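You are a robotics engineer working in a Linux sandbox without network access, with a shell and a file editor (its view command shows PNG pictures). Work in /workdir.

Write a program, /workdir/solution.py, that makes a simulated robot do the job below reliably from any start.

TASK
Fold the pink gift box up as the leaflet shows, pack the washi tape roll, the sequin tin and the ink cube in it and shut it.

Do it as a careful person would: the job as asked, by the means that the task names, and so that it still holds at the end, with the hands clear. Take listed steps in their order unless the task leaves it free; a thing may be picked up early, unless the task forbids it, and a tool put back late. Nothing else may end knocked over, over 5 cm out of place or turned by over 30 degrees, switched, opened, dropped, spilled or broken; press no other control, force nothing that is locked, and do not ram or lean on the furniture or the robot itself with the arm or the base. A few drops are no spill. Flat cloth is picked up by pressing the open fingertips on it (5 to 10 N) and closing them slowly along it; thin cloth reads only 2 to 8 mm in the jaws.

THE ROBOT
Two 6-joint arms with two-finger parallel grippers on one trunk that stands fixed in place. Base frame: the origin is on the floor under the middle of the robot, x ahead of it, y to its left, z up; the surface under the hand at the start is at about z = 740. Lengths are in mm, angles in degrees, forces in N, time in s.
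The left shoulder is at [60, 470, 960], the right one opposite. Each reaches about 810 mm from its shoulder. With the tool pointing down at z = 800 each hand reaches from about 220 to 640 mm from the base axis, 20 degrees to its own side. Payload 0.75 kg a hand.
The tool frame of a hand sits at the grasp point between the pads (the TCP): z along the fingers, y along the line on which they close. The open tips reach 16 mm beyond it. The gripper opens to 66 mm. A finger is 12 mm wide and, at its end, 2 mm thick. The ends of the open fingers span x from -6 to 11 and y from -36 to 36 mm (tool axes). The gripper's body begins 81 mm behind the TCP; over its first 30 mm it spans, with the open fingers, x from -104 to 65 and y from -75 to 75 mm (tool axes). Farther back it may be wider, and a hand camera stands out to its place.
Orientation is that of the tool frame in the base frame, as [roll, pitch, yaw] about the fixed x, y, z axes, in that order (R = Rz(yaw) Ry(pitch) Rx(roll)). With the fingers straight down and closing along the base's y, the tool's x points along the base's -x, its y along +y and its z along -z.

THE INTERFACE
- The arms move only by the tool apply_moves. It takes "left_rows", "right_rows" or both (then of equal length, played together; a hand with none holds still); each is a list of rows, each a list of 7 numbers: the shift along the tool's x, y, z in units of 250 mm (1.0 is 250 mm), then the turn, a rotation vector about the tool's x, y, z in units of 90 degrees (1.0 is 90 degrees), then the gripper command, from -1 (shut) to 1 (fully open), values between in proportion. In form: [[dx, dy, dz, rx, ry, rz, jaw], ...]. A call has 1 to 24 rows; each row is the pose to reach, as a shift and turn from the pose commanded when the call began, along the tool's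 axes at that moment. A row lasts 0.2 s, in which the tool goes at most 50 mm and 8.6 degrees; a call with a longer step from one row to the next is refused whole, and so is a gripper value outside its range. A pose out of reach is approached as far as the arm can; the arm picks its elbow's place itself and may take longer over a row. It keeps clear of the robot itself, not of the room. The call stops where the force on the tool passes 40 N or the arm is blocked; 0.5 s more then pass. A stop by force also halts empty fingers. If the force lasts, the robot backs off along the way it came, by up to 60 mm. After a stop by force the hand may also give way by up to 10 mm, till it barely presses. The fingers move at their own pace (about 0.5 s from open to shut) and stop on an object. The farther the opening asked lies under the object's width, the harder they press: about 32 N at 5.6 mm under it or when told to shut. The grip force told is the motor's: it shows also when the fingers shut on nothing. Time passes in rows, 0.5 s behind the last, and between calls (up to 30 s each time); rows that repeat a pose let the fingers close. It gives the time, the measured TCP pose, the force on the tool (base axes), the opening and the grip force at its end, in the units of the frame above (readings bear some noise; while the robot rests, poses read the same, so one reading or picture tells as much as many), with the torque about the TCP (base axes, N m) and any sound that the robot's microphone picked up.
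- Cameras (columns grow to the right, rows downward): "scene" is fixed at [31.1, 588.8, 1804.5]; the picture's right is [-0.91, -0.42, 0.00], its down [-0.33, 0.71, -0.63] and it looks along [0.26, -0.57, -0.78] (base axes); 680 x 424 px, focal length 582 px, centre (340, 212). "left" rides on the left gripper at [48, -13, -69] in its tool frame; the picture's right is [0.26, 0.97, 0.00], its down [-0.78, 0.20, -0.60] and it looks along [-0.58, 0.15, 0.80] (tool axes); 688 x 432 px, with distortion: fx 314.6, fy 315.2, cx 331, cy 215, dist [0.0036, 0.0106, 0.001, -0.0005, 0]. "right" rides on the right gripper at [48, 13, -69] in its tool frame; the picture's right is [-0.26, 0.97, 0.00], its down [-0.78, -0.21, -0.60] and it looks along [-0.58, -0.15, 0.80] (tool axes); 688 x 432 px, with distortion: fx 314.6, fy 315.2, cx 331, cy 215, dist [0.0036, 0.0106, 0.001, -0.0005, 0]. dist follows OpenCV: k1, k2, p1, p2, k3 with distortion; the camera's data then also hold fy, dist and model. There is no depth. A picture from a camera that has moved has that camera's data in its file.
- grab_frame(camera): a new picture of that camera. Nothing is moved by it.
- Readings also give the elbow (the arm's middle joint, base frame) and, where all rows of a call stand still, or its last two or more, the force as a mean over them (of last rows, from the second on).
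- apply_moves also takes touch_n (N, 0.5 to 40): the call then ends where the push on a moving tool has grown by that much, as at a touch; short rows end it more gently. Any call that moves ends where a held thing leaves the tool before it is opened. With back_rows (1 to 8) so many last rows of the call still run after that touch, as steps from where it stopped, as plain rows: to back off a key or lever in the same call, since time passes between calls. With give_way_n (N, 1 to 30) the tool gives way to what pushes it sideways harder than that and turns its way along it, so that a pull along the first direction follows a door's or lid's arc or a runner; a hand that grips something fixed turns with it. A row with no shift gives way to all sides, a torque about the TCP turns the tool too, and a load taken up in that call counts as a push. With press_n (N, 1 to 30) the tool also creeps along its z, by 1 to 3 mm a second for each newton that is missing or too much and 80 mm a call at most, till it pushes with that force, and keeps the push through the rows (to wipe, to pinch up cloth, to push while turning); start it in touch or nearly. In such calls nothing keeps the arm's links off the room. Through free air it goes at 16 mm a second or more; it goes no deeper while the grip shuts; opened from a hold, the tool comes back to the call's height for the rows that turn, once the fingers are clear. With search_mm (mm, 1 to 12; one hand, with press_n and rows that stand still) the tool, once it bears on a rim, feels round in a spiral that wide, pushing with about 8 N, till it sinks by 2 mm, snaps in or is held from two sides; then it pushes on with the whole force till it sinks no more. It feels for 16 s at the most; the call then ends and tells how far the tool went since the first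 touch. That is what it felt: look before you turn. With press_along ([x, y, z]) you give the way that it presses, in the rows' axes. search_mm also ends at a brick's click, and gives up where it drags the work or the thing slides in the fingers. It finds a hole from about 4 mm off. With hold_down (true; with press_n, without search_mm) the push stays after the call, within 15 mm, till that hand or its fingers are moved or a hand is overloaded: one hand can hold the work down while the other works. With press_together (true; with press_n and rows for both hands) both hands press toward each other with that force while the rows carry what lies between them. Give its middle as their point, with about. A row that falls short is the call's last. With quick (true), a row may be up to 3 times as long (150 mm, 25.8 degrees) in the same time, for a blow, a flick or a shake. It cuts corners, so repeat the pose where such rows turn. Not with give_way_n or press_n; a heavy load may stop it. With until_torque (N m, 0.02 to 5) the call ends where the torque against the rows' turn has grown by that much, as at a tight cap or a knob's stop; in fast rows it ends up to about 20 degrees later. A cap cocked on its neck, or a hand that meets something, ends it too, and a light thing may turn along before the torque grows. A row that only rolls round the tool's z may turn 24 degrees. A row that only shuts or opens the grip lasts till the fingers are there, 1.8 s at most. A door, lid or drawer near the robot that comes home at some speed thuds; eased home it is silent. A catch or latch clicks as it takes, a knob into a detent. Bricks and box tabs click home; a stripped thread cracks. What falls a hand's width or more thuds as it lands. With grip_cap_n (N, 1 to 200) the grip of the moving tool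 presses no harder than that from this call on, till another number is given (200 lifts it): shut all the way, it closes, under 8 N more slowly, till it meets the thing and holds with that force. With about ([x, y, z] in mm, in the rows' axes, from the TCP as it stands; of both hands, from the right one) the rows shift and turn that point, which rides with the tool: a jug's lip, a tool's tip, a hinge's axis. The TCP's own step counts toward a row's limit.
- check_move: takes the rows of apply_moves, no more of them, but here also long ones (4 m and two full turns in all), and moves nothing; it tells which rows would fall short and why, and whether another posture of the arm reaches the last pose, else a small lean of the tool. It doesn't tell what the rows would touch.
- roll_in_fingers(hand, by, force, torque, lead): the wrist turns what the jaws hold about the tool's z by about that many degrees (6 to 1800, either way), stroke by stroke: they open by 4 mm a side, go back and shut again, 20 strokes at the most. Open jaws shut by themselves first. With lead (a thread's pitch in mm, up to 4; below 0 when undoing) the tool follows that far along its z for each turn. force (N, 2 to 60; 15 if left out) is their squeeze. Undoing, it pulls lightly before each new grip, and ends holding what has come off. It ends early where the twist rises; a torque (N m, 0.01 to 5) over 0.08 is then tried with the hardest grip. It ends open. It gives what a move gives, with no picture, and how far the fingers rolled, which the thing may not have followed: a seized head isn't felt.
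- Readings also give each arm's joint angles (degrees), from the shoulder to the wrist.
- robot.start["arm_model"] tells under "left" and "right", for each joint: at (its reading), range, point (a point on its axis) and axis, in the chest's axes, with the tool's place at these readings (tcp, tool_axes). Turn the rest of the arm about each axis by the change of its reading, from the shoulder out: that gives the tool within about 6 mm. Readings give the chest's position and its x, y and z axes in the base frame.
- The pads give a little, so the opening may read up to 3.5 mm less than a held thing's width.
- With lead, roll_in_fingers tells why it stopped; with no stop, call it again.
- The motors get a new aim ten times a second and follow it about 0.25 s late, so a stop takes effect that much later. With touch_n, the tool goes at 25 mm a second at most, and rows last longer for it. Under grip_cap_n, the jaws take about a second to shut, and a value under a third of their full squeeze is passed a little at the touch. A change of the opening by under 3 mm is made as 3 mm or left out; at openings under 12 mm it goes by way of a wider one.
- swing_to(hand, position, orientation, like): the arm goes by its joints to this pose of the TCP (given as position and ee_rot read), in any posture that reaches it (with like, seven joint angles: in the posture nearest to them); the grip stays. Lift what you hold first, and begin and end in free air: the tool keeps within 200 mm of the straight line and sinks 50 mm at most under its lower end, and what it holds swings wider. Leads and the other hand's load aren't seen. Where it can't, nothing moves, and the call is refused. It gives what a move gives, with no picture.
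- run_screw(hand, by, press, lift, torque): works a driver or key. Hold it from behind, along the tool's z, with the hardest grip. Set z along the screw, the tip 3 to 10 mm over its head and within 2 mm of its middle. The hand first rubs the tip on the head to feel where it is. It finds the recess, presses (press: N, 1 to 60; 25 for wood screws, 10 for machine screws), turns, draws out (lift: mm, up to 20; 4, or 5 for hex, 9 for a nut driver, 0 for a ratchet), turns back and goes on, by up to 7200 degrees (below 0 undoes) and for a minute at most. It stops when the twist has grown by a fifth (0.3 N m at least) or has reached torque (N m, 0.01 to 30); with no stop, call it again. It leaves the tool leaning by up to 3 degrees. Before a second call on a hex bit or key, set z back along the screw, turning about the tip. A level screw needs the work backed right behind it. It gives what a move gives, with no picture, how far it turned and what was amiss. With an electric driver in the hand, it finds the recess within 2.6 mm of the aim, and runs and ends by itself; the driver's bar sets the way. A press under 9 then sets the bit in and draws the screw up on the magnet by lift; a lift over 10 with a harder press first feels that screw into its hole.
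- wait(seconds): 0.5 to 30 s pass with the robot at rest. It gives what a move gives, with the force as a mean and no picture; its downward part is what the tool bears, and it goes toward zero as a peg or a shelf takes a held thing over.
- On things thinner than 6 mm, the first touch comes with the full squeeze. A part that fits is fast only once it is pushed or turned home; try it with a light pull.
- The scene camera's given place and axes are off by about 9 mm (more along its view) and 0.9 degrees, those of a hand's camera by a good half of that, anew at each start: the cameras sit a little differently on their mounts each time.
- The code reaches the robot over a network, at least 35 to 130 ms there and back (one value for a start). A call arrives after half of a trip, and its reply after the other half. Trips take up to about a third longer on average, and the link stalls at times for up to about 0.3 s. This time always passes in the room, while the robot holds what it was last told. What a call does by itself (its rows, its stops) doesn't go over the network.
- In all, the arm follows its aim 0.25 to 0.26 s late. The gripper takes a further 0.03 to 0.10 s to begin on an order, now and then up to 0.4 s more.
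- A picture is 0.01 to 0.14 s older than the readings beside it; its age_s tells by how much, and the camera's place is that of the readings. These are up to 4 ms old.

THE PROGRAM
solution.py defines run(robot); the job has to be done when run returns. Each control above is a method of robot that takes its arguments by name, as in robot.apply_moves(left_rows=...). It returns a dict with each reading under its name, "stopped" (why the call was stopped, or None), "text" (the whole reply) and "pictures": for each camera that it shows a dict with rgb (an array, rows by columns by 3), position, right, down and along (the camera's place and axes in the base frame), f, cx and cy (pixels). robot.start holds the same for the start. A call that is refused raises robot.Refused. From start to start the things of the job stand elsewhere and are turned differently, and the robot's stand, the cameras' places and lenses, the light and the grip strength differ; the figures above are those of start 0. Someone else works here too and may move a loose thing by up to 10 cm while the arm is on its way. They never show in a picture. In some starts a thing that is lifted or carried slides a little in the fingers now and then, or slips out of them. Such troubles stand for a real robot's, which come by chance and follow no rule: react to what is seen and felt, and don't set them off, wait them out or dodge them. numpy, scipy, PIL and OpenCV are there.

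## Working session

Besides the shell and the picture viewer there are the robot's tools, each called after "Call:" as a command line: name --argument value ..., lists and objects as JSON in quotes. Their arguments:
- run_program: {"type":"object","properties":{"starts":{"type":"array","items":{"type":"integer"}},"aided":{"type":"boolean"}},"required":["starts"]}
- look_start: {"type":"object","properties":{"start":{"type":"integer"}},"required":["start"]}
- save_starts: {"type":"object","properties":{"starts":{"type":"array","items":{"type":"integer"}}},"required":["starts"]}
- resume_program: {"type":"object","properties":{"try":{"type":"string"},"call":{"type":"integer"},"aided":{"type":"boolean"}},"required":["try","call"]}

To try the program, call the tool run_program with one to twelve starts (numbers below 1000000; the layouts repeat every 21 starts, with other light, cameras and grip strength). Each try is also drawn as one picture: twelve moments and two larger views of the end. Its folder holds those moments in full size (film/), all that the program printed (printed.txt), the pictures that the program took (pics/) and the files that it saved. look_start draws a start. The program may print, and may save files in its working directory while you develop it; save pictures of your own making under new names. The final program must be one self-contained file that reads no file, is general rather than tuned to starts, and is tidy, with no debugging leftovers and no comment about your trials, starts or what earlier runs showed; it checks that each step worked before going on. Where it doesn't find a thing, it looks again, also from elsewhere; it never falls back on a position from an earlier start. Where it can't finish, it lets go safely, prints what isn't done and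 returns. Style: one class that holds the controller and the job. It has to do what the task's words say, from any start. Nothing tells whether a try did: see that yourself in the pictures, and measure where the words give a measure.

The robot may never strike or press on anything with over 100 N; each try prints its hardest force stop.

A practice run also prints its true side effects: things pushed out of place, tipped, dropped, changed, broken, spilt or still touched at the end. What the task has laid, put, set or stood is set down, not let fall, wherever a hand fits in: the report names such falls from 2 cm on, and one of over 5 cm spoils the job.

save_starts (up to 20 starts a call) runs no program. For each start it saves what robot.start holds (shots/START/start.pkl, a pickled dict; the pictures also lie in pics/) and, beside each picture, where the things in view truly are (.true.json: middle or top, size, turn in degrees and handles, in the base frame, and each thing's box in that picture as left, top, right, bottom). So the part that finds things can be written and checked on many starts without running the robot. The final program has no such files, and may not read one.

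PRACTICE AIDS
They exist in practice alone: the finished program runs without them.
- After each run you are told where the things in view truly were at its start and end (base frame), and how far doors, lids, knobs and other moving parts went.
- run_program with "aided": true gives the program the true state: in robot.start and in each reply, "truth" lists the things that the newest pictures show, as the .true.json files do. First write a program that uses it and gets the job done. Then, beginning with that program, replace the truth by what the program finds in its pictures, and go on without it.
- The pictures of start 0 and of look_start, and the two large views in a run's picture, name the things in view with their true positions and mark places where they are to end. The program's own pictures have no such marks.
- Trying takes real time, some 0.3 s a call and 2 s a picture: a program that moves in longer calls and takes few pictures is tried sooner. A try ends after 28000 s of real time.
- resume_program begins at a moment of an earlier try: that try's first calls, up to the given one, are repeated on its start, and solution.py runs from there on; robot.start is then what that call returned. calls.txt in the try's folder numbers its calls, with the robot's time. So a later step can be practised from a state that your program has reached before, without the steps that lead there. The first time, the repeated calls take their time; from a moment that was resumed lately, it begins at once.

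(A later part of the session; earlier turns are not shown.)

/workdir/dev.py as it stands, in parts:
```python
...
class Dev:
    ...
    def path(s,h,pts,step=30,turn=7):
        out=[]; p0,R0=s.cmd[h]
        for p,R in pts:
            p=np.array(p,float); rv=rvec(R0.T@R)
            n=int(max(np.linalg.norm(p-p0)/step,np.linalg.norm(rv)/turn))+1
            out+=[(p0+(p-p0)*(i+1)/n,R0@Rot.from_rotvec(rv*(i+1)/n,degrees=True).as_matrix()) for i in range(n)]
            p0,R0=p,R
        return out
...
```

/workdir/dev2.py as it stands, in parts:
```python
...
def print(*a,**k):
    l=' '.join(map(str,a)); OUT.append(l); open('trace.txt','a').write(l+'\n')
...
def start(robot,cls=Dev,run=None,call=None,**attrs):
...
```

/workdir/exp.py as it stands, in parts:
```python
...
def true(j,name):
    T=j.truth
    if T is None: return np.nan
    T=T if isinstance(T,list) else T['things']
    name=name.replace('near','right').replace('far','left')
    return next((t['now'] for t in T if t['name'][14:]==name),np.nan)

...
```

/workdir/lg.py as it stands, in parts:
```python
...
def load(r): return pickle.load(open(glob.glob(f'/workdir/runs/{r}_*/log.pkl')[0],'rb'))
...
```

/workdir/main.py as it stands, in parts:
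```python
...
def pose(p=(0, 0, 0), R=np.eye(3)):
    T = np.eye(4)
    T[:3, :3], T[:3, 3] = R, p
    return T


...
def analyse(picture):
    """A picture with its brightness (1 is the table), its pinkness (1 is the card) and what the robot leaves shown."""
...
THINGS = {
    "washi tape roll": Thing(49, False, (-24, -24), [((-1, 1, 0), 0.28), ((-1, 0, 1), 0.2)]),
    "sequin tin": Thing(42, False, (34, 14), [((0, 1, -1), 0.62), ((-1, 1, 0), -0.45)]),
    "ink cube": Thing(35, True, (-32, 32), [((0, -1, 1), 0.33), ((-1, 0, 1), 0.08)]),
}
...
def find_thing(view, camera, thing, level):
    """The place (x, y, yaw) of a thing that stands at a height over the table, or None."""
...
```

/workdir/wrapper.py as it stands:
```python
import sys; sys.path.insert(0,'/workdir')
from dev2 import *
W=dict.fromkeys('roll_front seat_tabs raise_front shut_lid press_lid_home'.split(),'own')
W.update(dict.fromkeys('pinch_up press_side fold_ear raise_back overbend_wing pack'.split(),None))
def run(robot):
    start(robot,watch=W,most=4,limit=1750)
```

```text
truly, parts that move: pink gift box right side turns from 90 (shut) to 0 (open) degrees: 0 at the start, 0 to 157 on the way, 91.4 at the end; pink gift box right back ear turns from 90 (shut) to 0 (open) degrees: 0 at the start, -66.5 to 164.1 on the way, 93.2 at the end; pink gift box back wall turns from 90 (shut) to 0 (open) degrees: -0 at the start, -0.6 to 90.7 on the way, 31.3 at the end; pink gift box right front ear turns from 90 (shut) to 0 (open) degrees: -0 at the start, -59.3 to 159.7 on the way, 89.6 at the end; pink gift box front wall turns from 90 (shut) to 0 (open) degrees: -0 at the start, -1.2 to 90.8 on the way, 89.4 at the end; pink gift box wall top turns from 90 (shut) to 0 (open) degrees: -0 at the start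, -0 to 97.9 on the way, 83.1 at the end; pink gift box left side turns from 90 (shut) to 0 (open) degrees: 0 at the start, 0 to 158.1 on the way, 91.2 at the end; pink gift box lid flap turns from 90 (shut) to 0 (open) degrees: 0 at the start, -11.9 to 108.2 on the way, 62.4 at the end
Trying to move the box to lift the inner wall: stopped in row 3 (right hand): the force on the tool passed its limit at 40 N (the readings are from after the stop); the commanded pose is now the measured one.
Trying to move the box to push the far side upright: stopped in row 3 (right hand): the force on the tool passed its limit at 40 N (the readings are from after the stop); the commanded pose is now the measured one.
Trying to square the near wing: out of reach.
Trying to pack the sequin tin: the sequin tin was not found.
Trying to pack the sequin tin: the sequin tin was not found.
Trying to pack the sequin tin: the sequin tin was not found.
Trying to pack the sequin tin: the sequin tin was not found.
Trying to pack the sequin tin: the sequin tin was not found.
Trying to pack the sequin tin: the sequin tin was not found.
Trying to pack the sequin tin: the sequin tin was not found.
Not done: pack the sequin tin, and the steps after it (it did not work in seven tries).

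start 38: the program ran to its end; ended at 1313 s after 648 calls; force stops 0; side effects: none; picture: runs/082_start38/film.png
truly, at the start (base frame, mm): pink gift box middle [395.0, 48.0, 741.0], turned 166.0 degrees; washi tape roll middle [338.0, -304.0, 750.0], turned -98.0 degrees; pink gift box inside top [395.0, 46.0, 743.0], turned 166.0 degrees; sequin tin middle [417.0, -310.0, 750.0], turned -56.0 degrees; ink cube middle [501.0, -283.0, 750.0], turned -69.0 degrees; price board middle [409.0, -487.0, 777.0], turned -90.0 degrees; stand post middle [574.0, -452.0, 835.0], turned -90.0 degrees; header sign middle [489.0, -487.0, 779.0], turned -90.0 degrees; ball nut middle [329.0, -455.0, 752.0], turned -90.0 degrees; parts holder middle [492.0, -487.0, 752.0], turned -90.0 degrees; pink gift box lid flap middle [330.0, -212.0, 741.0], turned to 0.0 degrees (shut 90.0, open 0.0); stand post middle [574.0, -522.0, 835.0], turned -90.0 degrees; pink gift box right back ear middle [272.0, -18.0, 741.0], turned to 0.0 degrees (shut 90.0, open 0.0); ball nut middle [329.0, -519.0, 752.0], turned -90.0 degrees; pink gift box right side middle [294.0, 73.0, 741.0], turned to 0.0 degrees (shut 90.0, open 0.0); pink gift box left lid wing middle [441.0, -156.0, 741.0], turned to 0.0 degrees (shut 90.0, open 0.0)
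truly, at the end (base frame, mm): pink gift box middle [398.0, 34.0, 741.0], turned 167.0 degrees; pink gift box inside top [397.0, 33.0, 743.0], turned 167.0 degrees; pink gift box wall top middle [413.0, 101.0, 787.0], turned to 85.8 degrees (shut 90.0, open 0.0); ball nut middle [329.0, -455.0, 752.0], turned -90.0 degrees; pink gift box front wall middle [413.0, 104.0, 764.0], turned to 89.4 degrees (shut 90.0, open 0.0); price board middle [409.0, -487.0, 777.0], turned -90.0 degrees; pink gift box inner wall middle [412.0, 97.0, 765.0], turned to 93.3 degrees (shut 90.0, open 0.0); pink gift box lid flap middle [411.0, 93.0, 762.0], turned to 84.2 degrees (shut 90.0, open 0.0); pink gift box right side middle [318.0, 52.0, 764.0], turned to 90.4 degrees (shut 90.0, open 0.0); header sign middle [489.0, -487.0, 779.0], turned -90.0 degrees; pink gift box right lid wing middle [323.0, 46.0, 766.0], turned to 95.0 degrees (shut 90.0, open 0.0); ball nut middle [329.0, -519.0, 752.0], turned -90.0 degrees; pink gift box lid middle [396.0, 27.0, 783.0], turned to 95.4 degrees (shut 90.0, open 0.0); stand post middle [574.0, -452.0, 835.0], turned -90.0 degrees; pink gift box back wall middle [382.0, -37.0, 764.0], turned to 87.4 degrees (shut 90.0, open 0.0); pink gift box right back ear middle [328.0, -20.0, 764.0], turned to 89.4 degrees (shut 90.0, open 0.0)
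truly, parts that move: pink gift box lid flap turns from 90 (shut) to 0 (open) degrees: 0 at the start, -11.7 to 115.8 on the way, 84.2 at the end; pink gift box right back ear turns from 90 (shut) to 0 (open) degrees: 0 at the start, -70.8 to 158.4 on the way, 89.4 at the end; pink gift box right side turns from 90 (shut) to 0 (open) degrees: 0 at the start, 0 to 158.3 on the way, 90.4 at the end; pink gift box left lid wing turns from 90 (shut) to 0 (open) degrees: 0 at the start, 0 to 162.7 on the way, 95.5 at the end; pink gift box lid turns from 90 (shut) to 0 (open) degrees: 0 at the start, -0.2 to 95.5 on the way, 95.4 at the end; pink gift box right lid wing turns from 90 (shut) to 0 (open) degrees: 0 at the start, 0 to 161.9 on the way, 95 at the end; pink gift box back wall turns from 90 (shut) to 0 (open) degrees: -0 at the start, -1 to 90.6 on the way, 87.4 at the end; pink gift box right front ear turns from 90 (shut) to 0 (open) degrees: -0 at the start, -66.9 to 158.7 on the way, 89.6 at the end
The box is folded, packed and shut.

start 39: the program ran to its end; ended at 1426 s after 693 calls; force stops 0; side effects: none; picture: runs/082_start39/film.png
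truly, at the start (base frame, mm): pink gift box middle [474.0, 12.0, 741.0], turned 169.0 degrees; washi tape roll middle [300.0, -287.0, 750.0], turned -91.0 degrees; pink gift box inside top [474.0, 10.0, 743.0], turned 169.0 degrees; sequin tin middle [451.0, -334.0, 750.0], turned -64.0 degrees; ink cube middle [543.0, -317.0, 750.0], turned -80.0 degrees; price board middle [409.0, -487.0, 777.0], turned -90.0 degrees; ball nut middle [329.0, -455.0, 752.0], turned -90.0 degrees; header sign middle [489.0, -487.0, 779.0], turned -90.0 degrees; pink gift box right side middle [372.0, 32.0, 741.0], turned to 0.0 degrees (shut 90.0, open 0.0); ball nut middle [329.0, -519.0, 752.0], turned -90.0 degrees; stand post middle [574.0, -452.0, 835.0], turned -90.0 degrees; pink gift box right back ear middle [354.0, -60.0, 741.0], turned to 0.0 degrees (shut 90.0, open 0.0); pink gift box right front ear middle [391.0, 127.0, 741.0], turned to -0.0 degrees (shut 90.0, open 0.0); parts holder middle [492.0, -487.0, 752.0], turned -90.0 degrees; stand post middle [574.0, -522.0, 835.0], turned -90.0 degrees; pink gift box back wall middle [456.0, -81.0, 741.0], turned to -0.0 degrees (shut 90.0, open 0.0)
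truly, at the end (base frame, mm): pink gift box middle [383.0, 39.0, 741.0], turned 169.0 degrees; pink gift box inside top [383.0, 38.0, 743.0], turned 169.0 degrees; pink gift box wall top middle [396.0, 107.0, 787.0], turned to 85.2 degrees (shut 90.0, open 0.0); ball nut middle [329.0, -455.0, 752.0], turned -90.0 degrees; pink gift box front wall middle [397.0, 110.0, 764.0], turned to 89.4 degrees (shut 90.0, open 0.0); pink gift box inner wall middle [395.0, 103.0, 765.0], turned to 93.9 degrees (shut 90.0, open 0.0); price board middle [409.0, -487.0, 777.0], turned -90.0 degrees; pink gift box lid flap middle [394.0, 98.0, 764.0], turned to 84.9 degrees (shut 90.0, open 0.0); pink gift box right side middle [304.0, 54.0, 764.0], turned to 91.4 degrees (shut 90.0, open 0.0); header sign middle [489.0, -487.0, 779.0], turned -90.0 degrees; pink gift box right lid wing middle [308.0, 48.0, 767.0], turned to 95.5 degrees (shut 90.0, open 0.0); ball nut middle [329.0, -519.0, 752.0], turned -90.0 degrees; pink gift box lid middle [382.0, 32.0, 784.0], turned to 94.7 degrees (shut 90.0, open 0.0); stand post middle [574.0, -452.0, 835.0], turned -90.0 degrees; pink gift box back wall middle [370.0, -32.0, 764.0], turned to 87.4 degrees (shut 90.0, open 0.0); parts holder middle [492.0, -487.0, 752.0], turned -90.0 degrees
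truly, parts that move: pink gift box right side turns from 90 (shut) to 0 (open) degrees: 0 at the start, 0 to 156.7 on the way, 91.4 at the end; pink gift box right back ear turns from 90 (shut) to 0 (open) degrees: 0 at the start, -65.8 to 160 on the way, 89.5 at the end; pink gift box right front ear turns from 90 (shut) to 0 (open) degrees: -0 at the start, -57.3 to 161 on the way, 89.6 at the end; pink gift box back wall turns from 90 (shut) to 0 (open) degrees: -0 at the start, -1 to 90.7 on the way, 87.4 at the end; pink gift box lid flap turns from 90 (shut) to 0 (open) degrees: 0 at the start, -12.7 to 108.3 on the way, 84.9 at the end; pink gift box right lid wing turns from 90 (shut) to 0 (open) degrees: 0 at the start, -1.4 to 162.4 on the way, 95.5 at the end; pink gift box lid turns from 90 (shut) to 0 (open) degrees: 0 at the start, -0.2 to 94.7 on the way, 94.7 at the end; pink gift box front wall turns from 90 (shut) to 0 (open) degrees: -0 at the start, -1.1 to 91.1 on the way, 89.4 at the end
The box is folded, packed and shut.

start 40: the program ran to its end; ended at 1390 s after 665 calls; force stops 0; side effects: none; picture: runs/082_start40/film.png
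truly, at the start (base frame, mm): pink gift box middle [443.0, 65.0, 741.0], turned -164.0 degrees; washi tape roll middle [380.0, -332.0, 750.0], turned -78.0 degrees; pink gift box inside top [443.0, 63.0, 743.0], turned -164.0 degrees; sequin tin middle [470.0, -347.0, 750.0], turned -62.0 degrees; ink cube middle [538.0, -350.0, 750.0], turned -100.0 degrees; pink gift box right side middle [343.0, 36.0, 741.0], turned to 0.0 degrees (shut 90.0, open 0.0); pink gift box right back ear middle [369.0, -54.0, 741.0], turned to 0.0 degrees (shut 90.0, open 0.0); pink gift box right front ear middle [316.0, 129.0, 741.0], turned to -0.0 degrees (shut 90.0, open 0.0); pink gift box back wall middle [469.0, -26.0, 741.0], turned to -0.0 degrees (shut 90.0, open 0.0); pink gift box front wall middle [417.0, 155.0, 741.0], turned to -0.0 degrees (shut 90.0, open 0.0); pink gift box right lid wing middle [404.0, -140.0, 741.0], turned to 0.0 degrees (shut 90.0, open 0.0); pink gift box wall top middle [410.0, 180.0, 741.0], turned to -0.0 degrees (shut 90.0, open 0.0); pink gift box lid middle [493.0, -112.0, 741.0], turned to 0.0 degrees (shut 90.0, open 0.0); pink gift box inner wall middle [403.0, 205.0, 741.0], turned to 0.0 degrees (shut 90.0, open 0.0); pink gift box left side middle [543.0, 93.0, 741.0], turned to 0.0 degrees (shut 90.0, open 0.0); price board middle [409.0, -487.0, 777.0], turned -90.0 degrees
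truly, at the end (base frame, mm): pink gift box middle [396.0, 45.0, 741.0], turned 168.0 degrees; pink gift box inside top [395.0, 43.0, 743.0], turned 168.0 degrees; pink gift box wall top middle [410.0, 112.0, 786.0], turned to 92.5 degrees (shut 90.0, open 0.0); ball nut middle [329.0, -455.0, 752.0], turned -90.0 degrees; pink gift box front wall middle [410.0, 115.0, 764.0], turned to 89.4 degrees (shut 90.0, open 0.0); price board middle [409.0, -487.0, 777.0], turned -90.0 degrees; pink gift box inner wall middle [409.0, 108.0, 764.0], turned to 86.6 degrees (shut 90.0, open 0.0); pink gift box lid flap middle [408.0, 103.0, 763.0], turned to 84.7 degrees (shut 90.0, open 0.0); pink gift box right side middle [316.0, 61.0, 764.0], turned to 90.3 degrees (shut 90.0, open 0.0); pink gift box right lid wing middle [321.0, 55.0, 767.0], turned to 95.2 degrees (shut 90.0, open 0.0); header sign middle [489.0, -487.0, 779.0], turned -90.0 degrees; ball nut middle [329.0, -519.0, 752.0], turned -90.0 degrees; pink gift box lid middle [394.0, 38.0, 784.0], turned to 94.8 degrees (shut 90.0, open 0.0); stand post middle [574.0, -452.0, 835.0], turned -90.0 degrees; parts holder middle [492.0, -487.0, 752.0], turned -90.0 degrees; pink gift box back wall middle [381.0, -27.0, 764.0], turned to 87.4 degrees (shut 90.0, open 0.0)
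truly, parts that move: pink gift box right side turns from 90 (shut) to 0 (open) degrees: 0 at the start, 0 to 156 on the way, 90.3 at the end; pink gift box right back ear turns from 90 (shut) to 0 (open) degrees: 0 at the start, -63.5 to 158.4 on the way, 89.4 at the end; pink gift box right front ear turns from 90 (shut) to 0 (open) degrees: -0 at the start, -57 to 159.2 on the way, 89.6 at the end; pink gift box back wall turns from 90 (shut) to 0 (open) degrees: -0 at the start, -0.7 to 90.7 on the way, 87.4 at the end; pink gift box front wall turns from 90 (shut) to 0 (open) degrees: -0 at the start, -0.6 to 91.2 on the way, 89.4 at the end; pink gift box right lid wing turns from 90 (shut) to 0 (open) degrees: 0 at the start, -0.2 to 161.8 on the way, 95.2 at the end; pink gift box wall top turns from 90 (shut) to 0 (open) degrees: -0 at the start, -1.7 to 97.9 on the way, 92.5 at the end; pink gift box lid turns from 90 (shut) to 0 (open) degrees: 0 at the start, -0.6 to 94.8 on the way, 94.8 at the end
Trying to lift the near side: the edge slipped from the fingers.
Trying to pack the sequin tin: the sequin tin has moved.
The box is folded, packed and shut.

start 41: the program ran to its end; ended at 1656 s after 846 calls; force stops 0; side effects: none; picture: runs/082_start41/film.png
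truly, at the start (base frame, mm): pink gift box middle [379.0, 4.0, 741.0], turned -159.0 degrees; washi tape roll middle [325.0, -297.0, 750.0], turned -96.0 degrees; pink gift box inside top [380.0, 3.0, 743.0], turned -159.0 degrees; sequin tin middle [434.0, -357.0, 750.0], turned -90.0 degrees; ink cube middle [563.0, -288.0, 750.0], turned -114.0 degrees; pink gift box right side middle [282.0, -33.0, 741.0], turned to 0.0 degrees (shut 90.0, open 0.0); pink gift box front wall middle [346.0, 92.0, 741.0], turned to -0.0 degrees (shut 90.0, open 0.0); pink gift box back wall middle [413.0, -84.0, 741.0], turned to -0.0 degrees (shut 90.0, open 0.0); pink gift box right back ear middle [315.0, -120.0, 741.0], turned to 0.0 degrees (shut 90.0, open 0.0); pink gift box wall top middle [336.0, 117.0, 741.0], turned to -0.0 degrees (shut 90.0, open 0.0); pink gift box right front ear middle [247.0, 58.0, 741.0], turned to -0.0 degrees (shut 90.0, open 0.0); pink gift box left side middle [476.0, 41.0, 741.0], turned to 0.0 degrees (shut 90.0, open 0.0); pink gift box inner wall middle [327.0, 140.0, 741.0], turned to 0.0 degrees (shut 90.0, open 0.0); pink gift box left back ear middle [509.0, -47.0, 741.0], turned to 0.0 degrees (shut 90.0, open 0.0); pink gift box left front ear middle [442.0, 132.0, 741.0], turned to -0.0 degrees (shut 90.0, open 0.0); pink gift box lid middle [444.0, -167.0, 741.0], turned to 0.0 degrees (shut 90.0, open 0.0)
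truly, at the end (base frame, mm): pink gift box middle [393.0, 27.0, 741.0], turned 168.0 degrees; pink gift box inside top [393.0, 25.0, 743.0], turned 168.0 degrees; pink gift box wall top middle [408.0, 94.0, 787.0], turned to 83.4 degrees (shut 90.0, open 0.0); ball nut middle [329.0, -455.0, 752.0], turned -90.0 degrees; price board middle [409.0, -487.0, 777.0], turned -90.0 degrees; pink gift box front wall middle [408.0, 97.0, 764.0], turned to 89.4 degrees (shut 90.0, open 0.0); pink gift box inner wall middle [407.0, 90.0, 765.0], turned to 95.6 degrees (shut 90.0, open 0.0); pink gift box lid flap middle [406.0, 85.0, 763.0], turned to 84.7 degrees (shut 90.0, open 0.0); header sign middle [489.0, -487.0, 779.0], turned -90.0 degrees; pink gift box right side middle [314.0, 43.0, 764.0], turned to 90.5 degrees (shut 90.0, open 0.0); ball nut middle [329.0, -519.0, 752.0], turned -90.0 degrees; pink gift box right lid wing middle [319.0, 37.0, 767.0], turned to 95.6 degrees (shut 90.0, open 0.0); pink gift box back wall middle [378.0, -45.0, 764.0], turned to 87.4 degrees (shut 90.0, open 0.0); stand post middle [574.0, -452.0, 835.0], turned -90.0 degrees; pink gift box lid middle [392.0, 20.0, 784.0], turned to 94.9 degrees (shut 90.0, open 0.0); pink gift box right back ear middle [325.0, -29.0, 764.0], turned to 89.4 degrees (shut 90.0, open 0.0)
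truly, parts that move: pink gift box right side turns from 90 (shut) to 0 (open) degrees: 0 at the start, 0 to 158.8 on the way, 90.5 at the end; pink gift box front wall turns from 90 (shut) to 0 (open) degrees: -0 at the start, -0.8 to 91 on the way, 89.4 at the end; pink gift box back wall turns from 90 (shut) to 0 (open) degrees: -0 at the start, -0.6 to 90.7 on the way, 87.4 at the end; pink gift box right back ear turns from 90 (shut) to 0 (open) degrees: 0 at the start, -72.3 to 160.6 on the way, 89.4 at the end; pink gift box wall top turns from 90 (shut) to 0 (open) degrees: -0 at the start, -0 to 97.8 on the way, 83.4 at the end; pink gift box right front ear turns from 90 (shut) to 0 (open) degrees: -0 at the start, -67.9 to 162.3 on the way, 89.6 at the end; pink gift box left side turns from 90 (shut) to 0 (open) degrees: 0 at the start, 0 to 158 on the way, 91.4 at the end; pink gift box inner wall turns from 90 (shut) to 0 (open) degrees: 0 at the start, -0.1 to 109.8 on the way, 95.6 at the end
Trying to lift the near side: the edge slipped from the fingers.
Trying to lift the near side: the edge slipped from the fingers.
Trying to lift the far side: the edge slipped from the fingers.
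The box is folded, packed and shut.

start 47: the program ran to its end; ended at 1553 s after 747 calls; force stops 0; side effects: none; picture: runs/082_start47/film.png
truly, at the start (base frame, mm): pink gift box middle [474.0, 34.0, 741.0], turned 155.0 degrees; washi tape roll middle [469.0, -280.0, 750.0], turned -101.0 degrees; pink gift box inside top [473.0, 33.0, 743.0], turned 155.0 degrees; sequin tin middle [380.0, -301.0, 750.0], turned -111.0 degrees; ink cube middle [592.0, -332.0, 750.0], turned -100.0 degrees; pink gift box right back ear middle [340.0, -6.0, 741.0], turned to 0.0 degrees (shut 90.0, open 0.0); pink gift box right side middle [379.0, 79.0, 741.0], turned to 0.0 degrees (shut 90.0, open 0.0); pink gift box back wall middle [433.0, -51.0, 741.0], turned to -0.0 degrees (shut 90.0, open 0.0); ball nut middle [379.0, -505.0, 752.0], turned -90.0 degrees; pink gift box right lid wing middle [309.0, -94.0, 741.0], turned to 0.0 degrees (shut 90.0, open 0.0); price board middle [459.0, -537.0, 777.0], turned -90.0 degrees; pink gift box lid middle [395.0, -132.0, 741.0], turned to 0.0 degrees (shut 90.0, open 0.0); pink gift box lid flap middle [359.0, -208.0, 741.0], turned to 0.0 degrees (shut 90.0, open 0.0); header sign middle [539.0, -537.0, 779.0], turned -90.0 degrees; pink gift box right front ear middle [421.0, 166.0, 741.0], turned to -0.0 degrees (shut 90.0, open 0.0); ball nut middle [379.0, -569.0, 752.0], turned -90.0 degrees
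truly, at the end (base frame, mm): pink gift box middle [393.0, 37.0, 741.0], turned 169.0 degrees; pink gift box inside top [393.0, 35.0, 743.0], turned 169.0 degrees; pink gift box wall top middle [406.0, 104.0, 787.0], turned to 83.9 degrees (shut 90.0, open 0.0); pink gift box front wall middle [407.0, 107.0, 764.0], turned to 89.4 degrees (shut 90.0, open 0.0); pink gift box inner wall middle [406.0, 100.0, 765.0], turned to 95.2 degrees (shut 90.0, open 0.0); pink gift box lid flap middle [405.0, 96.0, 762.0], turned to 84.2 degrees (shut 90.0, open 0.0); ball nut middle [379.0, -505.0, 752.0], turned -90.0 degrees; pink gift box right side middle [314.0, 52.0, 764.0], turned to 91.5 degrees (shut 90.0, open 0.0); pink gift box right lid wing middle [318.0, 46.0, 766.0], turned to 93.8 degrees (shut 90.0, open 0.0); pink gift box lid middle [392.0, 30.0, 783.0], turned to 95.4 degrees (shut 90.0, open 0.0); pink gift box back wall middle [379.0, -35.0, 764.0], turned to 87.4 degrees (shut 90.0, open 0.0); price board middle [459.0, -537.0, 777.0], turned -90.0 degrees; ball nut middle [379.0, -569.0, 752.0], turned -90.0 degrees; pink gift box left side middle [473.0, 21.0, 764.0], turned to 91.5 degrees (shut 90.0, open 0.0); header sign middle [539.0, -537.0, 779.0], turned -90.0 degrees; stand post middle [624.0, -502.0, 835.0], turned -90.0 degrees
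truly, parts that move: pink gift box right back ear turns from 90 (shut) to 0 (open) degrees: 0 at the start, -71.7 to 161.7 on the way, 89.5 at the end; pink gift box right side turns from 90 (shut) to 0 (open) degrees: 0 at the start, 0 to 158.6 on the way, 91.5 at the end; pink gift box back wall turns from 90 (shut) to 0 (open) degrees: -0 at the start, -1 to 90.8 on the way, 87.4 at the end; pink gift box right lid wing turns from 90 (shut) to 0 (open) degrees: 0 at the start, -1 to 160 on the way, 93.8 at the end; pink gift box lid turns from 90 (shut) to 0 (open) degrees: 0 at the start, -0.2 to 95.5 on the way, 95.4 at the end; pink gift box lid flap turns from 90 (shut) to 0 (open) degrees: 0 at the start, -13.3 to 107.9 on the way, 84.2 at the end; pink gift box right front ear turns from 90 (shut) to 0 (open) degrees: -0 at the start, -67.4 to 163.2 on the way, 89.6 at the end; pink gift box left lid wing turns from 90 (shut) to 0 (open) degrees: 0 at the start, -1.6 to 161.1 on the way, 94.5 at the end
Trying to lift the near side: the edge slipped from the fingers.
Trying to pack the ink cube: the ink cube has moved.
The box is folded, packed and shut.

start 55: the program ran to its end; ended at 1660 s after 878 calls; force stops 0; side effects: none; picture: runs/082_start55/film.png
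truly, at the start (base frame, mm): pink gift box middle [448.0, 29.0, 741.0], turned 174.0 degrees; washi tape roll middle [319.0, -336.0, 750.0], turned -54.0 degrees; pink gift box inside top [448.0, 27.0, 743.0], turned 174.0 degrees; sequin tin middle [412.0, -323.0, 750.0], turned -83.0 degrees; ink cube middle [514.0, -377.0, 750.0], turned -109.0 degrees; pink gift box right back ear middle [335.0, -54.0, 741.0], turned to 0.0 degrees (shut 90.0, open 0.0); pink gift box right side middle [344.0, 39.0, 741.0], turned to 0.0 degrees (shut 90.0, open 0.0); price board middle [409.0, -487.0, 777.0], turned -90.0 degrees; ball nut middle [329.0, -455.0, 752.0], turned -90.0 degrees; pink gift box right lid wing middle [335.0, -147.0, 741.0], turned to 0.0 degrees (shut 90.0, open 0.0); pink gift box back wall middle [438.0, -65.0, 741.0], turned to -0.0 degrees (shut 90.0, open 0.0); header sign middle [489.0, -487.0, 779.0], turned -90.0 degrees; ball nut middle [329.0, -519.0, 752.0], turned -90.0 degrees; pink gift box right front ear middle [354.0, 135.0, 741.0], turned to -0.0 degrees (shut 90.0, open 0.0); stand post middle [574.0, -452.0, 835.0], turned -90.0 degrees; pink gift box lid middle [429.0, -154.0, 741.0], turned to 0.0 degrees (shut 90.0, open 0.0)
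truly, at the end (base frame, mm): pink gift box middle [385.0, 26.0, 741.0], turned 170.0 degrees; washi tape roll middle [359.0, 2.0, 753.0], turned -74.0 degrees; pink gift box inside top [385.0, 24.0, 743.0], turned 170.0 degrees; sequin tin middle [419.0, 28.0, 753.0], turned -40.0 degrees; ink cube middle [358.0, 51.0, 753.0], turned -10.0 degrees; pink gift box lid flap middle [350.0, -170.0, 878.0], turned to 61.7 degrees (shut 90.0, open 0.0); pink gift box lid middle [358.0, -128.0, 815.0], turned to 7.7 degrees (shut 90.0, open 0.0); pink gift box right lid wing middle [285.0, -105.0, 829.0], turned to 95.8 degrees (shut 90.0, open 0.0); pink gift box left lid wing middle [433.0, -131.0, 829.0], turned to 96.7 degrees (shut 90.0, open 0.0); ball nut middle [329.0, -455.0, 752.0], turned -90.0 degrees; pink gift box wall top middle [398.0, 93.0, 787.0], turned to 85.1 degrees (shut 90.0, open 0.0); price board middle [409.0, -487.0, 777.0], turned -90.0 degrees; pink gift box front wall middle [398.0, 96.0, 764.0], turned to 89.4 degrees (shut 90.0, open 0.0); pink gift box inner wall middle [397.0, 89.0, 765.0], turned to 94.0 degrees (shut 90.0, open 0.0); pink gift box back wall middle [369.0, -63.0, 755.0], turned to 36.4 degrees (shut 90.0, open 0.0); header sign middle [489.0, -487.0, 779.0], turned -90.0 degrees
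truly, parts that move: pink gift box right back ear turns from 90 (shut) to 0 (open) degrees: 0 at the start, -67.5 to 160.3 on the way, 87.4 at the end; pink gift box right side turns from 90 (shut) to 0 (open) degrees: 0 at the start, 0 to 157.3 on the way, 91.4 at the end; pink gift box right lid wing turns from 90 (shut) to 0 (open) degrees: 0 at the start, 0 to 162.9 on the way, 95.8 at the end; pink gift box back wall turns from 90 (shut) to 0 (open) degrees: -0 at the start, -0.8 to 90.7 on the way, 36.4 at the end; pink gift box right front ear turns from 90 (shut) to 0 (open) degrees: -0 at the start, -59.3 to 160.1 on the way, 89.6 at the end; pink gift box lid turns from 90 (shut) to 0 (open) degrees: 0 at the start, -0.2 to 21.5 on the way, 7.7 at the end; pink gift box lid flap turns from 90 (shut) to 0 (open) degrees: 0 at the start, -12.3 to 107.1 on the way, 61.7 at the end; pink gift box front wall turns from 90 (shut) to 0 (open) degrees: -0 at the start, -1 to 91.2 on the way, 89.4 at the end
Trying to lift the near side: the edge slipped from the fingers.
Trying to pack the washi tape roll: the washi tape roll was not found.
Trying to pack the washi tape roll: the washi tape roll has moved.
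Trying to pack the washi tape roll: the washi tape roll was not found.
Trying to pack the ink cube: the ink cube has moved.
Trying to pack the ink cube: the ink cube has moved.
Trying to pack the ink cube: the ink cube has moved.
Trying to pack the ink cube: the ink cube has moved.
Not done: pack the ink cube, and the steps after it (it did not work in seven tries).
```

```bash
cd /workdir; ls runs/082_start37/pics | wc -l; ls runs/082_start37/pics | tail -8; ls runs/082_start55/pics | tail -60 | tr '\n' ' '; cat runs/082_start37/pics/$(ls runs/082_start37/pics | grep json | tail -1); tail -5 runs/082_start37/calls.txt; cat sheet.py
```

```text
374
828_right.json
828_right.png
830_right.json
830_right.png
832_left.json
832_left.png
834_right.json
834_right.png
864_right.json 864_right.png 866_left.json 866_left.png 869_right.json 869_right.png 871_right.json 871_right.png 874_right.json 874_right.png 876_right.json 876_right.png 878_right.json 878_right.png 881_right.json 881_right.png 883_left.json 883_left.png 886_right.json 886_right.png 888_right.json 888_right.png 890_right.json 890_right.png 892_right.json 892_right.png 894_right.json 894_right.png 896_right.json 896_right.png 898_right.json 898_right.png 900_right.json 900_right.png 913_right.json 913_right.png 915_right.json 915_right.png 917_left.json 917_left.png 920_right.json 920_right.png 922_right.json 922_right.png 924_right.json 924_right.png 926_right.json 926_right.png 929_right.json 929_right.png 931_right.json 931_right.png 933_right.json 933_right.png 935_right.json 935_right.png 938_right.json 938_right.png 940_left.json 940_left.png {"position": [346.0, -257.2, 991.6], "right": [-0.9795, 0.1975, 0.04], "down": [0.1528, 0.5983, 0.7865], "along": [0.1314, 0.7765, -0.6162], "f": 314.6, "cx": 331.0,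 "cy": 215.0, "fy": 315.2, "dist": [0.0036, 0.0106, 0.001, -0.0005, 0], "model": "radial", "age_s": 0.035}769 1562.8 s apply_moves
770 1562.9 s grab_frame
771 1565.9 s apply_moves
772 1568.2 s apply_moves
773 1570.8 s apply_moves
import sys,glob
from PIL import Image,ImageDraw
def sheet(fs,cols=2,scale=1,rot=False,out='/workdir/v/a.png',crop=None):
    ims=[]
    for f in fs:
        m=Image.open(f).convert('RGB') if isinstance(f,str) else Image.fromarray(f)
        if crop: m=m.crop(crop)
        if rot: m=m.rotate(180)
        m=m.resize((int(m.width*scale),int(m.height*scale)),Image.LANCZOS)
        if isinstance(f,str): ImageDraw.Draw(m).text((3,3),f.split('/')[-1],fill=(0,255,0))
        ims.append(m)
    w=max(m.width for m in ims);h=max(m.height for m in ims)
    W=Image.new('RGB',(w*cols,h*((len(ims)+cols-1)//cols)))
    for i,m in enumerate(ims): W.paste(m,((i%cols)*w,(i//cols)*h))
    W.save(out)
if __name__=='__main__':
    sheet(sys.argv[3:],int(sys.argv[1]),float(sys.argv[2]))
```

```bash
cd /workdir && python sheet.py 3 0.62 runs/082_start37/pics/{814,816,818,820}_right.png runs/082_start55/pics/{886,888,890,892,894,896,898,900,913,915,920}_right.png 2>&1 | tail -1; ls runs/082_start37/pics | grep png | tail -14 | tr '\n' ' '
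```

```text
FileNotFoundError: [Errno 2] No such file or directory: 'runs/082_start37/pics/814_right.png'
806_right.png 808_left.png 810_right.png 813_right.png 815_right.png 817_right.png 819_right.png 822_right.png 824_right.png 826_right.png 828_right.png 830_right.png 832_left.png 834_right.png 
```

```bash
cd /workdir && python sheet.py 3 0.62 runs/082_start37/pics/{813,815,817}_right.png runs/082_start55/pics/{886,888,890,892,900,913,920,922,924}_right.png
```

```text
(no output)
```

View /workdir/v/a.png

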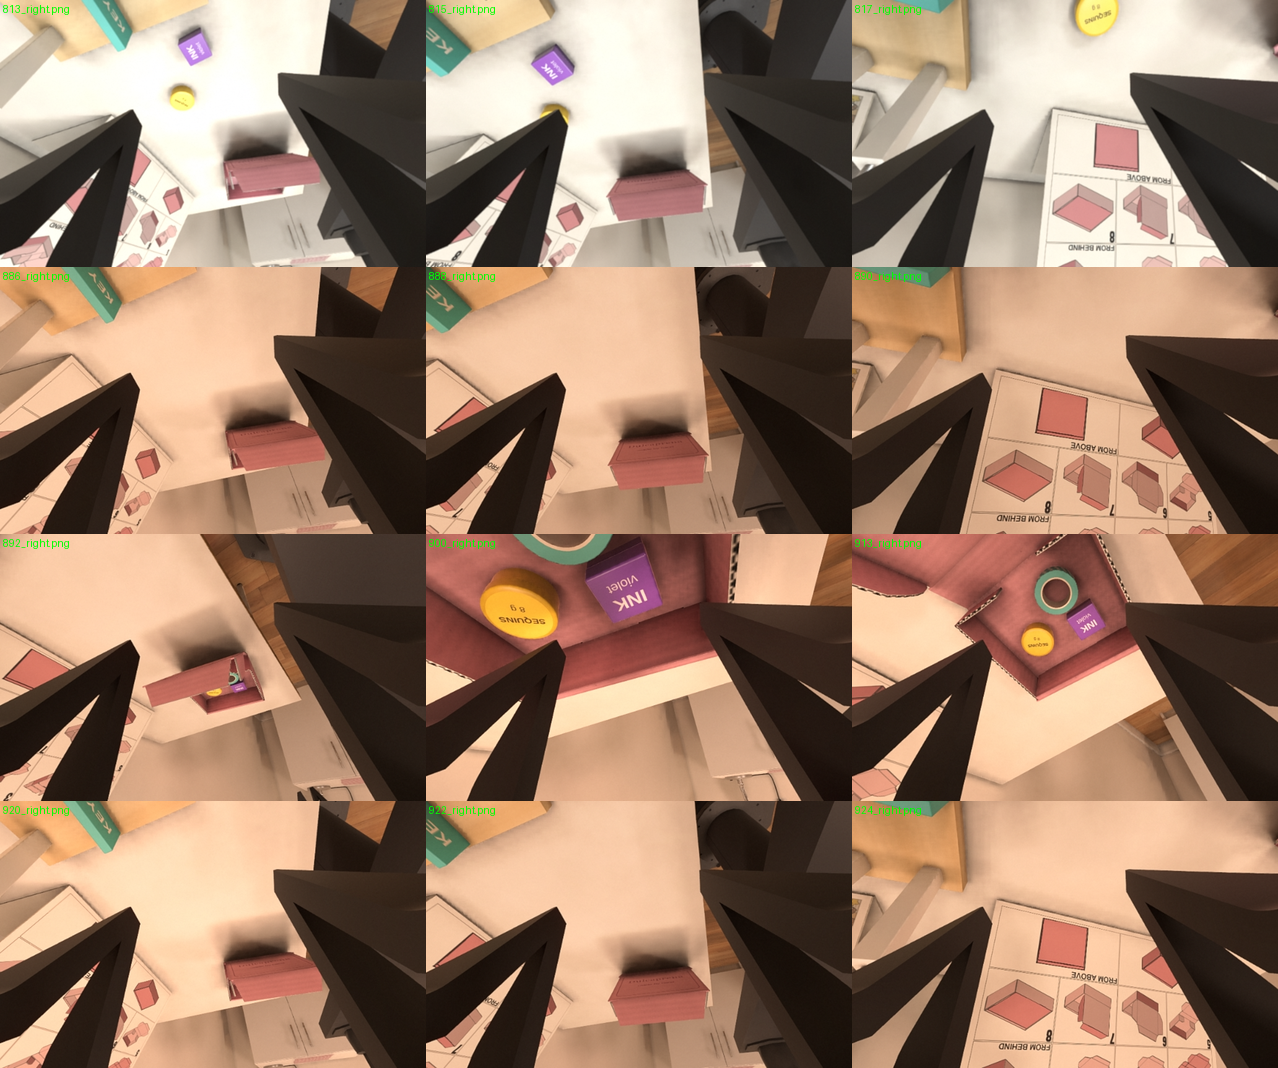

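Call:
save_starts --starts '[100,101,102,103,104,105,106,107,108,109,110,111,112,113,114,115,116,117,118,119]'

```text
shots/100: start.pkl, pics/000_scene.true.json, pics/000_right.true.json, pics/000_left.true.json
shots/101: start.pkl, pics/000_scene.true.json, pics/000_right.true.json, pics/000_left.true.json
shots/102: start.pkl, pics/000_scene.true.json, pics/000_right.true.json, pics/000_left.true.json
shots/103: start.pkl, pics/000_scene.true.json, pics/000_right.true.json, pics/000_left.true.json
shots/104: start.pkl, pics/000_scene.true.json, pics/000_right.true.json, pics/000_left.true.json
shots/105: start.pkl, pics/000_scene.true.json, pics/000_right.true.json, pics/000_left.true.json
shots/106: start.pkl, pics/000_scene.true.json, pics/000_right.true.json, pics/000_left.true.json
shots/107: start.pkl, pics/000_scene.true.json, pics/000_right.true.json, pics/000_left.true.json
shots/108: start.pkl, pics/000_scene.true.json, pics/000_right.true.json, pics/000_left.true.json
shots/109: start.pkl, pics/000_scene.true.json, pics/000_right.true.json, pics/000_left.true.json
shots/110: start.pkl, pics/000_scene.true.json, pics/000_right.true.json, pics/000_left.true.json
shots/111: start.pkl, pics/000_scene.true.json, pics/000_right.true.json, pics/000_left.true.json
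shots/112: start.pkl, pics/000_scene.true.json, pics/000_right.true.json, pics/000_left.true.json
shots/113: start.pkl, pics/000_scene.true.json, pics/000_right.true.json, pics/000_left.true.json
shots/114: start.pkl, pics/000_scene.true.json, pics/000_right.true.json, pics/000_left.true.json
shots/115: start.pkl, pics/000_scene.true.json, pics/000_right.true.json, pics/000_left.true.json
shots/116: start.pkl, pics/000_scene.true.json, pics/000_right.true.json, pics/000_left.true.json
shots/117: start.pkl, pics/000_scene.true.json, pics/000_right.true.json, pics/000_left.true.json
shots/118: start.pkl, pics/000_scene.true.json, pics/000_right.true.json, pics/000_left.true.json
shots/119: start.pkl, pics/000_scene.true.json, pics/000_right.true.json, pics/000_left.true.json
```

Call:
save_starts --starts '[120,121,122,123,124,125,126,127,128,129,130,131,132,133,134,135,136,137,138,139]'

```text
shots/120: start.pkl, pics/000_scene.true.json, pics/000_right.true.json, pics/000_left.true.json
shots/121: start.pkl, pics/000_scene.true.json, pics/000_right.true.json, pics/000_left.true.json
shots/122: start.pkl, pics/000_scene.true.json, pics/000_right.true.json, pics/000_left.true.json
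shots/123: start.pkl, pics/000_scene.true.json, pics/000_right.true.json, pics/000_left.true.json
shots/124: start.pkl, pics/000_scene.true.json, pics/000_right.true.json, pics/000_left.true.json
shots/125: start.pkl, pics/000_scene.true.json, pics/000_right.true.json, pics/000_left.true.json
shots/126: start.pkl, pics/000_scene.true.json, pics/000_right.true.json, pics/000_left.true.json
shots/127: start.pkl, pics/000_scene.true.json, pics/000_right.true.json, pics/000_left.true.json
shots/128: start.pkl, pics/000_scene.true.json, pics/000_right.true.json, pics/000_left.true.json
shots/129: start.pkl, pics/000_scene.true.json, pics/000_right.true.json, pics/000_left.true.json
shots/130: start.pkl, pics/000_scene.true.json, pics/000_right.true.json, pics/000_left.true.json
shots/131: start.pkl, pics/000_scene.true.json, pics/000_right.true.json, pics/000_left.true.json
shots/132: start.pkl, pics/000_scene.true.json, pics/000_right.true.json, pics/000_left.true.json
shots/133: start.pkl, pics/000_scene.true.json, pics/000_right.true.json, pics/000_left.true.json
shots/134: start.pkl, pics/000_scene.true.json, pics/000_right.true.json, pics/000_left.true.json
shots/135: start.pkl, pics/000_scene.true.json, pics/000_right.true.json, pics/000_left.true.json
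shots/136: start.pkl, pics/000_scene.true.json, pics/000_right.true.json, pics/000_left.true.json
shots/137: start.pkl, pics/000_scene.true.json, pics/000_right.true.json, pics/000_left.true.json
shots/138: start.pkl, pics/000_scene.true.json, pics/000_right.true.json, pics/000_left.true.json
shots/139: start.pkl, pics/000_scene.true.json, pics/000_right.true.json, pics/000_left.true.json
```

Call:
save_starts --starts '[140,141,142,143,144,145,146,147,148,149,150,151,152,153,154,155,156,157,158,159]'

```text
shots/140: start.pkl, pics/000_scene.true.json, pics/000_right.true.json, pics/000_left.true.json
shots/141: start.pkl, pics/000_scene.true.json, pics/000_right.true.json, pics/000_left.true.json
shots/142: start.pkl, pics/000_scene.true.json, pics/000_right.true.json, pics/000_left.true.json
shots/143: start.pkl, pics/000_scene.true.json, pics/000_right.true.json, pics/000_left.true.json
shots/144: start.pkl, pics/000_scene.true.json, pics/000_right.true.json, pics/000_left.true.json
shots/145: start.pkl, pics/000_scene.true.json, pics/000_right.true.json, pics/000_left.true.json
shots/146: start.pkl, pics/000_scene.true.json, pics/000_right.true.json, pics/000_left.true.json
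shots/147: start.pkl, pics/000_scene.true.json, pics/000_right.true.json, pics/000_left.true.json
shots/148: start.pkl, pics/000_scene.true.json, pics/000_right.true.json, pics/000_left.true.json
shots/149: start.pkl, pics/000_scene.true.json, pics/000_right.true.json, pics/000_left.true.json
shots/150: start.pkl, pics/000_scene.true.json, pics/000_right.true.json, pics/000_left.true.json
shots/151: start.pkl, pics/000_scene.true.json, pics/000_right.true.json, pics/000_left.true.json
shots/152: start.pkl, pics/000_scene.true.json, pics/000_right.true.json, pics/000_left.true.json
shots/153: start.pkl, pics/000_scene.true.json, pics/000_right.true.json, pics/000_left.true.json
shots/154: start.pkl, pics/000_scene.true.json, pics/000_right.true.json, pics/000_left.true.json
shots/155: start.pkl, pics/000_scene.true.json, pics/000_right.true.json, pics/000_left.true.json
shots/156: start.pkl, pics/000_scene.true.json, pics/000_right.true.json, pics/000_left.true.json
shots/157: start.pkl, pics/000_scene.true.json, pics/000_right.true.json, pics/000_left.true.json
shots/158: start.pkl, pics/000_scene.true.json, pics/000_right.true.json, pics/000_left.true.json
shots/159: start.pkl, pics/000_scene.true.json, pics/000_right.true.json, pics/000_left.true.json
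```

```bash
cd /workdir && ls shots | tr '\n' ' '; ls shots/100 shots/100/pics; cat it2.py | head -50
```

```text
0 1 10 100 101 102 103 104 105 106 107 108 109 11 110 111 112 113 114 115 116 117 118 119 12 120 121 122 123 124 125 126 127 128 129 13 130 131 132 133 134 135 136 137 138 139 14 140 141 142 143 144 145 146 147 148 149 15 150 151 152 153 154 155 156 157 158 159 16 17 18 19 2 3 4 5 6 7 8 9 shots/100:
pics
start.pkl

shots/100/pics:
000_left.json
000_left.png
000_left.true.json
000_right.json
000_right.png
000_right.true.json
000_scene.json
000_scene.png
000_scene.true.json
import pickle,sys
from main import *
from PIL import Image
np.set_printoptions(precision=0,suppress=True,linewidth=200)
LOG=pickle.load(open(f'runs/080_start4/log.pkl','rb'))
ims=[]
for l in LOG:
    if 591<l['n']<612 and l['view']['hand']=='right':
        v=analyse(l['view']); t=np.array([313,-355,758.]); px=project(v,apply(inv(l['cam']),t))
        print(l['n'],px,l['cam'][:3,3],apply(inv(l['cam']),t))
        ims.append(cv2.resize(v['rgb'],None,fx=.5,fy=.5))
ims=ims[:6]
Image.fromarray(np.vstack([np.hstack(ims[:3]),np.hstack(ims[3:6])])).save('v/tape4.png')
```

```bash
cd /workdir && cat > cs.py <<'E'
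import pickle,glob,numpy as np
from PIL import Image
rows=[]
for s in list(range(20))+list(range(100,160)):
    st=pickle.load(open(f'shots/{s}/start.pkl','rb'))
    for c in ('left','right'):
        im=st['pictures'][c]['rgb'].astype(float); g=im.mean(2); m=g>np.percentile(g,80)
        w=np.median(im[m],0); rows.append((s,c,*w,np.mean(im.max(2)>=254)))
R=np.array([r[2:] for r in rows])
rb=np.log(R[:,0]/R[:,2]); mg=np.log(R[:,0]*R[:,2]/R[:,1]**2); br=R[:,:3].mean(1)
for n,v in (('r/b',rb),('mag',mg),('bright',br),('clip',R[:,3])):
    o=np.argsort(v); print(n,np.percentile(v,[0,5,25,50,75,95,100]).round(2),[rows[i][:2] for i in o[:3]],[rows[i][:2] for i in o[-3:]])
E
python cs.py
```

```text
r/b [0.   0.04 0.1  0.14 0.2  0.26 0.4 ] [(7, 'right'), (101, 'left'), (3, 'right')] [(10, 'left'), (113, 'left'), (9, 'left')]
mag [-0.11 -0.08 -0.05 -0.03 -0.01  0.02  0.04] [(138, 'right'), (145, 'left'), (150, 'right')] [(103, 'right'), (16, 'left'), (8, 'left')]
bright [157.67 170.98 187.58 203.17 220.17 243.02 254.67] [(151, 'left'), (0, 'left'), (135, 'right')] [(111, 'right'), (101, 'left'), (7, 'right')]
clip [0.   0.   0.   0.   0.   0.18 0.44] [(0, 'left'), (3, 'right'), (3, 'left')] [(101, 'left'), (13, 'left'), (7, 'right')]
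```

```bash
cd /workdir && cat > ti.py <<'E'
"""evaluate find_thing on the right-hand pictures of the packing phase"""
import pickle,glob,json,sys,os,re
import main
from main import *
from PIL import Image
np.set_printoptions(precision=2,suppress=True,linewidth=200)
def truth0(s):
    out={}
    for c in ('scene','right','left'):
        for k in (s%21,s%21+105,s%21+126):
            f=f'shots/{k}/pics/000_{c}.true.json'
            if os.path.exists(f):
                T=json.load(open(f)); T=T if isinstance(T,list) else T['things']
                for t in T:
                    if t['name'] in THINGS: out[t['name']]=np.array(t['centre'])
    return out
def load(f):
    j=json.load(open(f[:-3]+'json')); return dict(j,rgb=np.array(Image.open(f).convert('RGB')))
def cam(v): return pose(v['position'],np.transpose([v['right'],v['down'],v['along']]))
def packpics(run):
    fs=sorted(glob.glob(run+'/pics/*_right.png'),key=lambda f:int(os.path.basename(f).split('_')[0]))
    J=[json.load(open(f[:-3]+'json')) for f in fs]
    # first search view: camera looks at (430,-320)
    for i,j in enumerate(J):
        p,a=np.array(j['position']),np.array(j['along'])
        if i>len(J)//2 and p[1]<-350 and p[2]>980: return fs[i:]
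    return []
if __name__=='__main__':
    miss=[]
    for run in sorted(sum((glob.glob('runs/'+a+'*') for a in sys.argv[1:]),[])):
        s=int(re.findall(r'\d+',run)[-1]); T=truth0(s); fs=packpics(run)[:45]; rows={n:'' for n in THINGS}
        for f in fs:
            v=analyse(load(f)); C=cam(v)
            for n,t in THINGS.items():
                p=find_thing(v,C,t,1.5)
                rows[n]+='.' if p is None else 'T' if np.linalg.norm(p[:2]-T[n][:2])<45 else 'B' if np.linalg.norm(p[:2]-(392,25))<85 else '?'
        if fs: print(run[5:].ljust(12),*[r.ljust(18) for r in rows.values()])
E
time python ti.py 080_start4 080_start16 081 082
```

```text
080_start16  T......B.............................. T...............BB......BB............ TTT.T....T........T.....B.............
080_start4   .................................... T....T...T....T...T....T...T....T... TTT.TT...TTT.TT...TTT.TT...TTT.TT..T
081_start22  ?TTB.?.B.....BB............ TT...T.B.....B............. ............TBB............
081_start23  .TB...B...B.......B............. ....T.B...B......BBB............ .....T..TTB......BB.............
081_start24  TTBB...BB..BB............ .....T.BB..BB............ TT..TT...TTBB............
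081_start25  T.BB..BB....BB............ T...T.B.....B............. TT..?T....TTBB............
081_start27  .TBB..BB...B............ .....TBB..BB............ T...TT..TTBB............
081_start28  TTBB..BB..BB............ T...TTBB..BB............ T...TT..TTBB............
081_start29  TTBB..BB..BB............ T...TTBB..BB............ T...TT..TTBB............
081_start30  TTBB..BB..BB...................... TT..TTBB..BB...................... TT..TT..TTBB......................
081_start31  TTBB..BB..BB............ T....TBB..BB............ T...T...TT.B............
081_start32  T.BB..BB..BB............ ......BB..BB............ T...T...T.B.............
081_start33  .TTBB...BB..BB............ .......TBB..BB............ TT...TTT..TTBB............
081_start35  T.BB...BB...BB............ .......BB...BB............ ...T.TT...TTBB............
082_start20  TTBB..BB...BB...   T...T.BB...BB...   T..T.T.T..TBB...  
082_start21  TTBB..BB..BB..     TT..TTBB..BB..     T...TT..TTBB..    
082_start26  TTBB..BB..BB..     T...TTBB..BB..     T...TT..TTBB..    
082_start34  TTBB..BB..BB..     TT..TTBB..BB..     T...T...TTBB..    
082_start36  TTBB...BB..BB..    T...T.TBB..B...    TT..TT...TTBB..   
082_start37  ...B.B.......B.B.......B.B.......B.B.......B. T.........T.........T.........T.........T.... T.T....TT.T.T....TT.T.T....TT.T.T....TT.T.T..
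082_start38  TTBB..BB..BB..     T...T.BB..BB..     T...TT..TTBB..    
082_start39  TTBB..BB..BB..     T...TTBB..B...     T...TT..TTBB..    
082_start40  TTBB?..B..BB?.BB.. .T...T.?.?BB..BB.. T...TTT.TT..TTBB..
082_start41  T.BB..BB..BB..     T...T.BB..BB..     .....T.TT.....    
082_start47  .TBB..BB..B..BB..  T...TTBB..B..BB..  T...T...T?..?B... 
082_start55  ...............BBB...B....B......B..B......B. ..T......TT.T......TTBB..BB......BBBB......B. TT..T....TTT.......T...TT.B...B..BB.....B..B.
real	1m12.149s
user	1m9.909s
sys	0m1.033s
```

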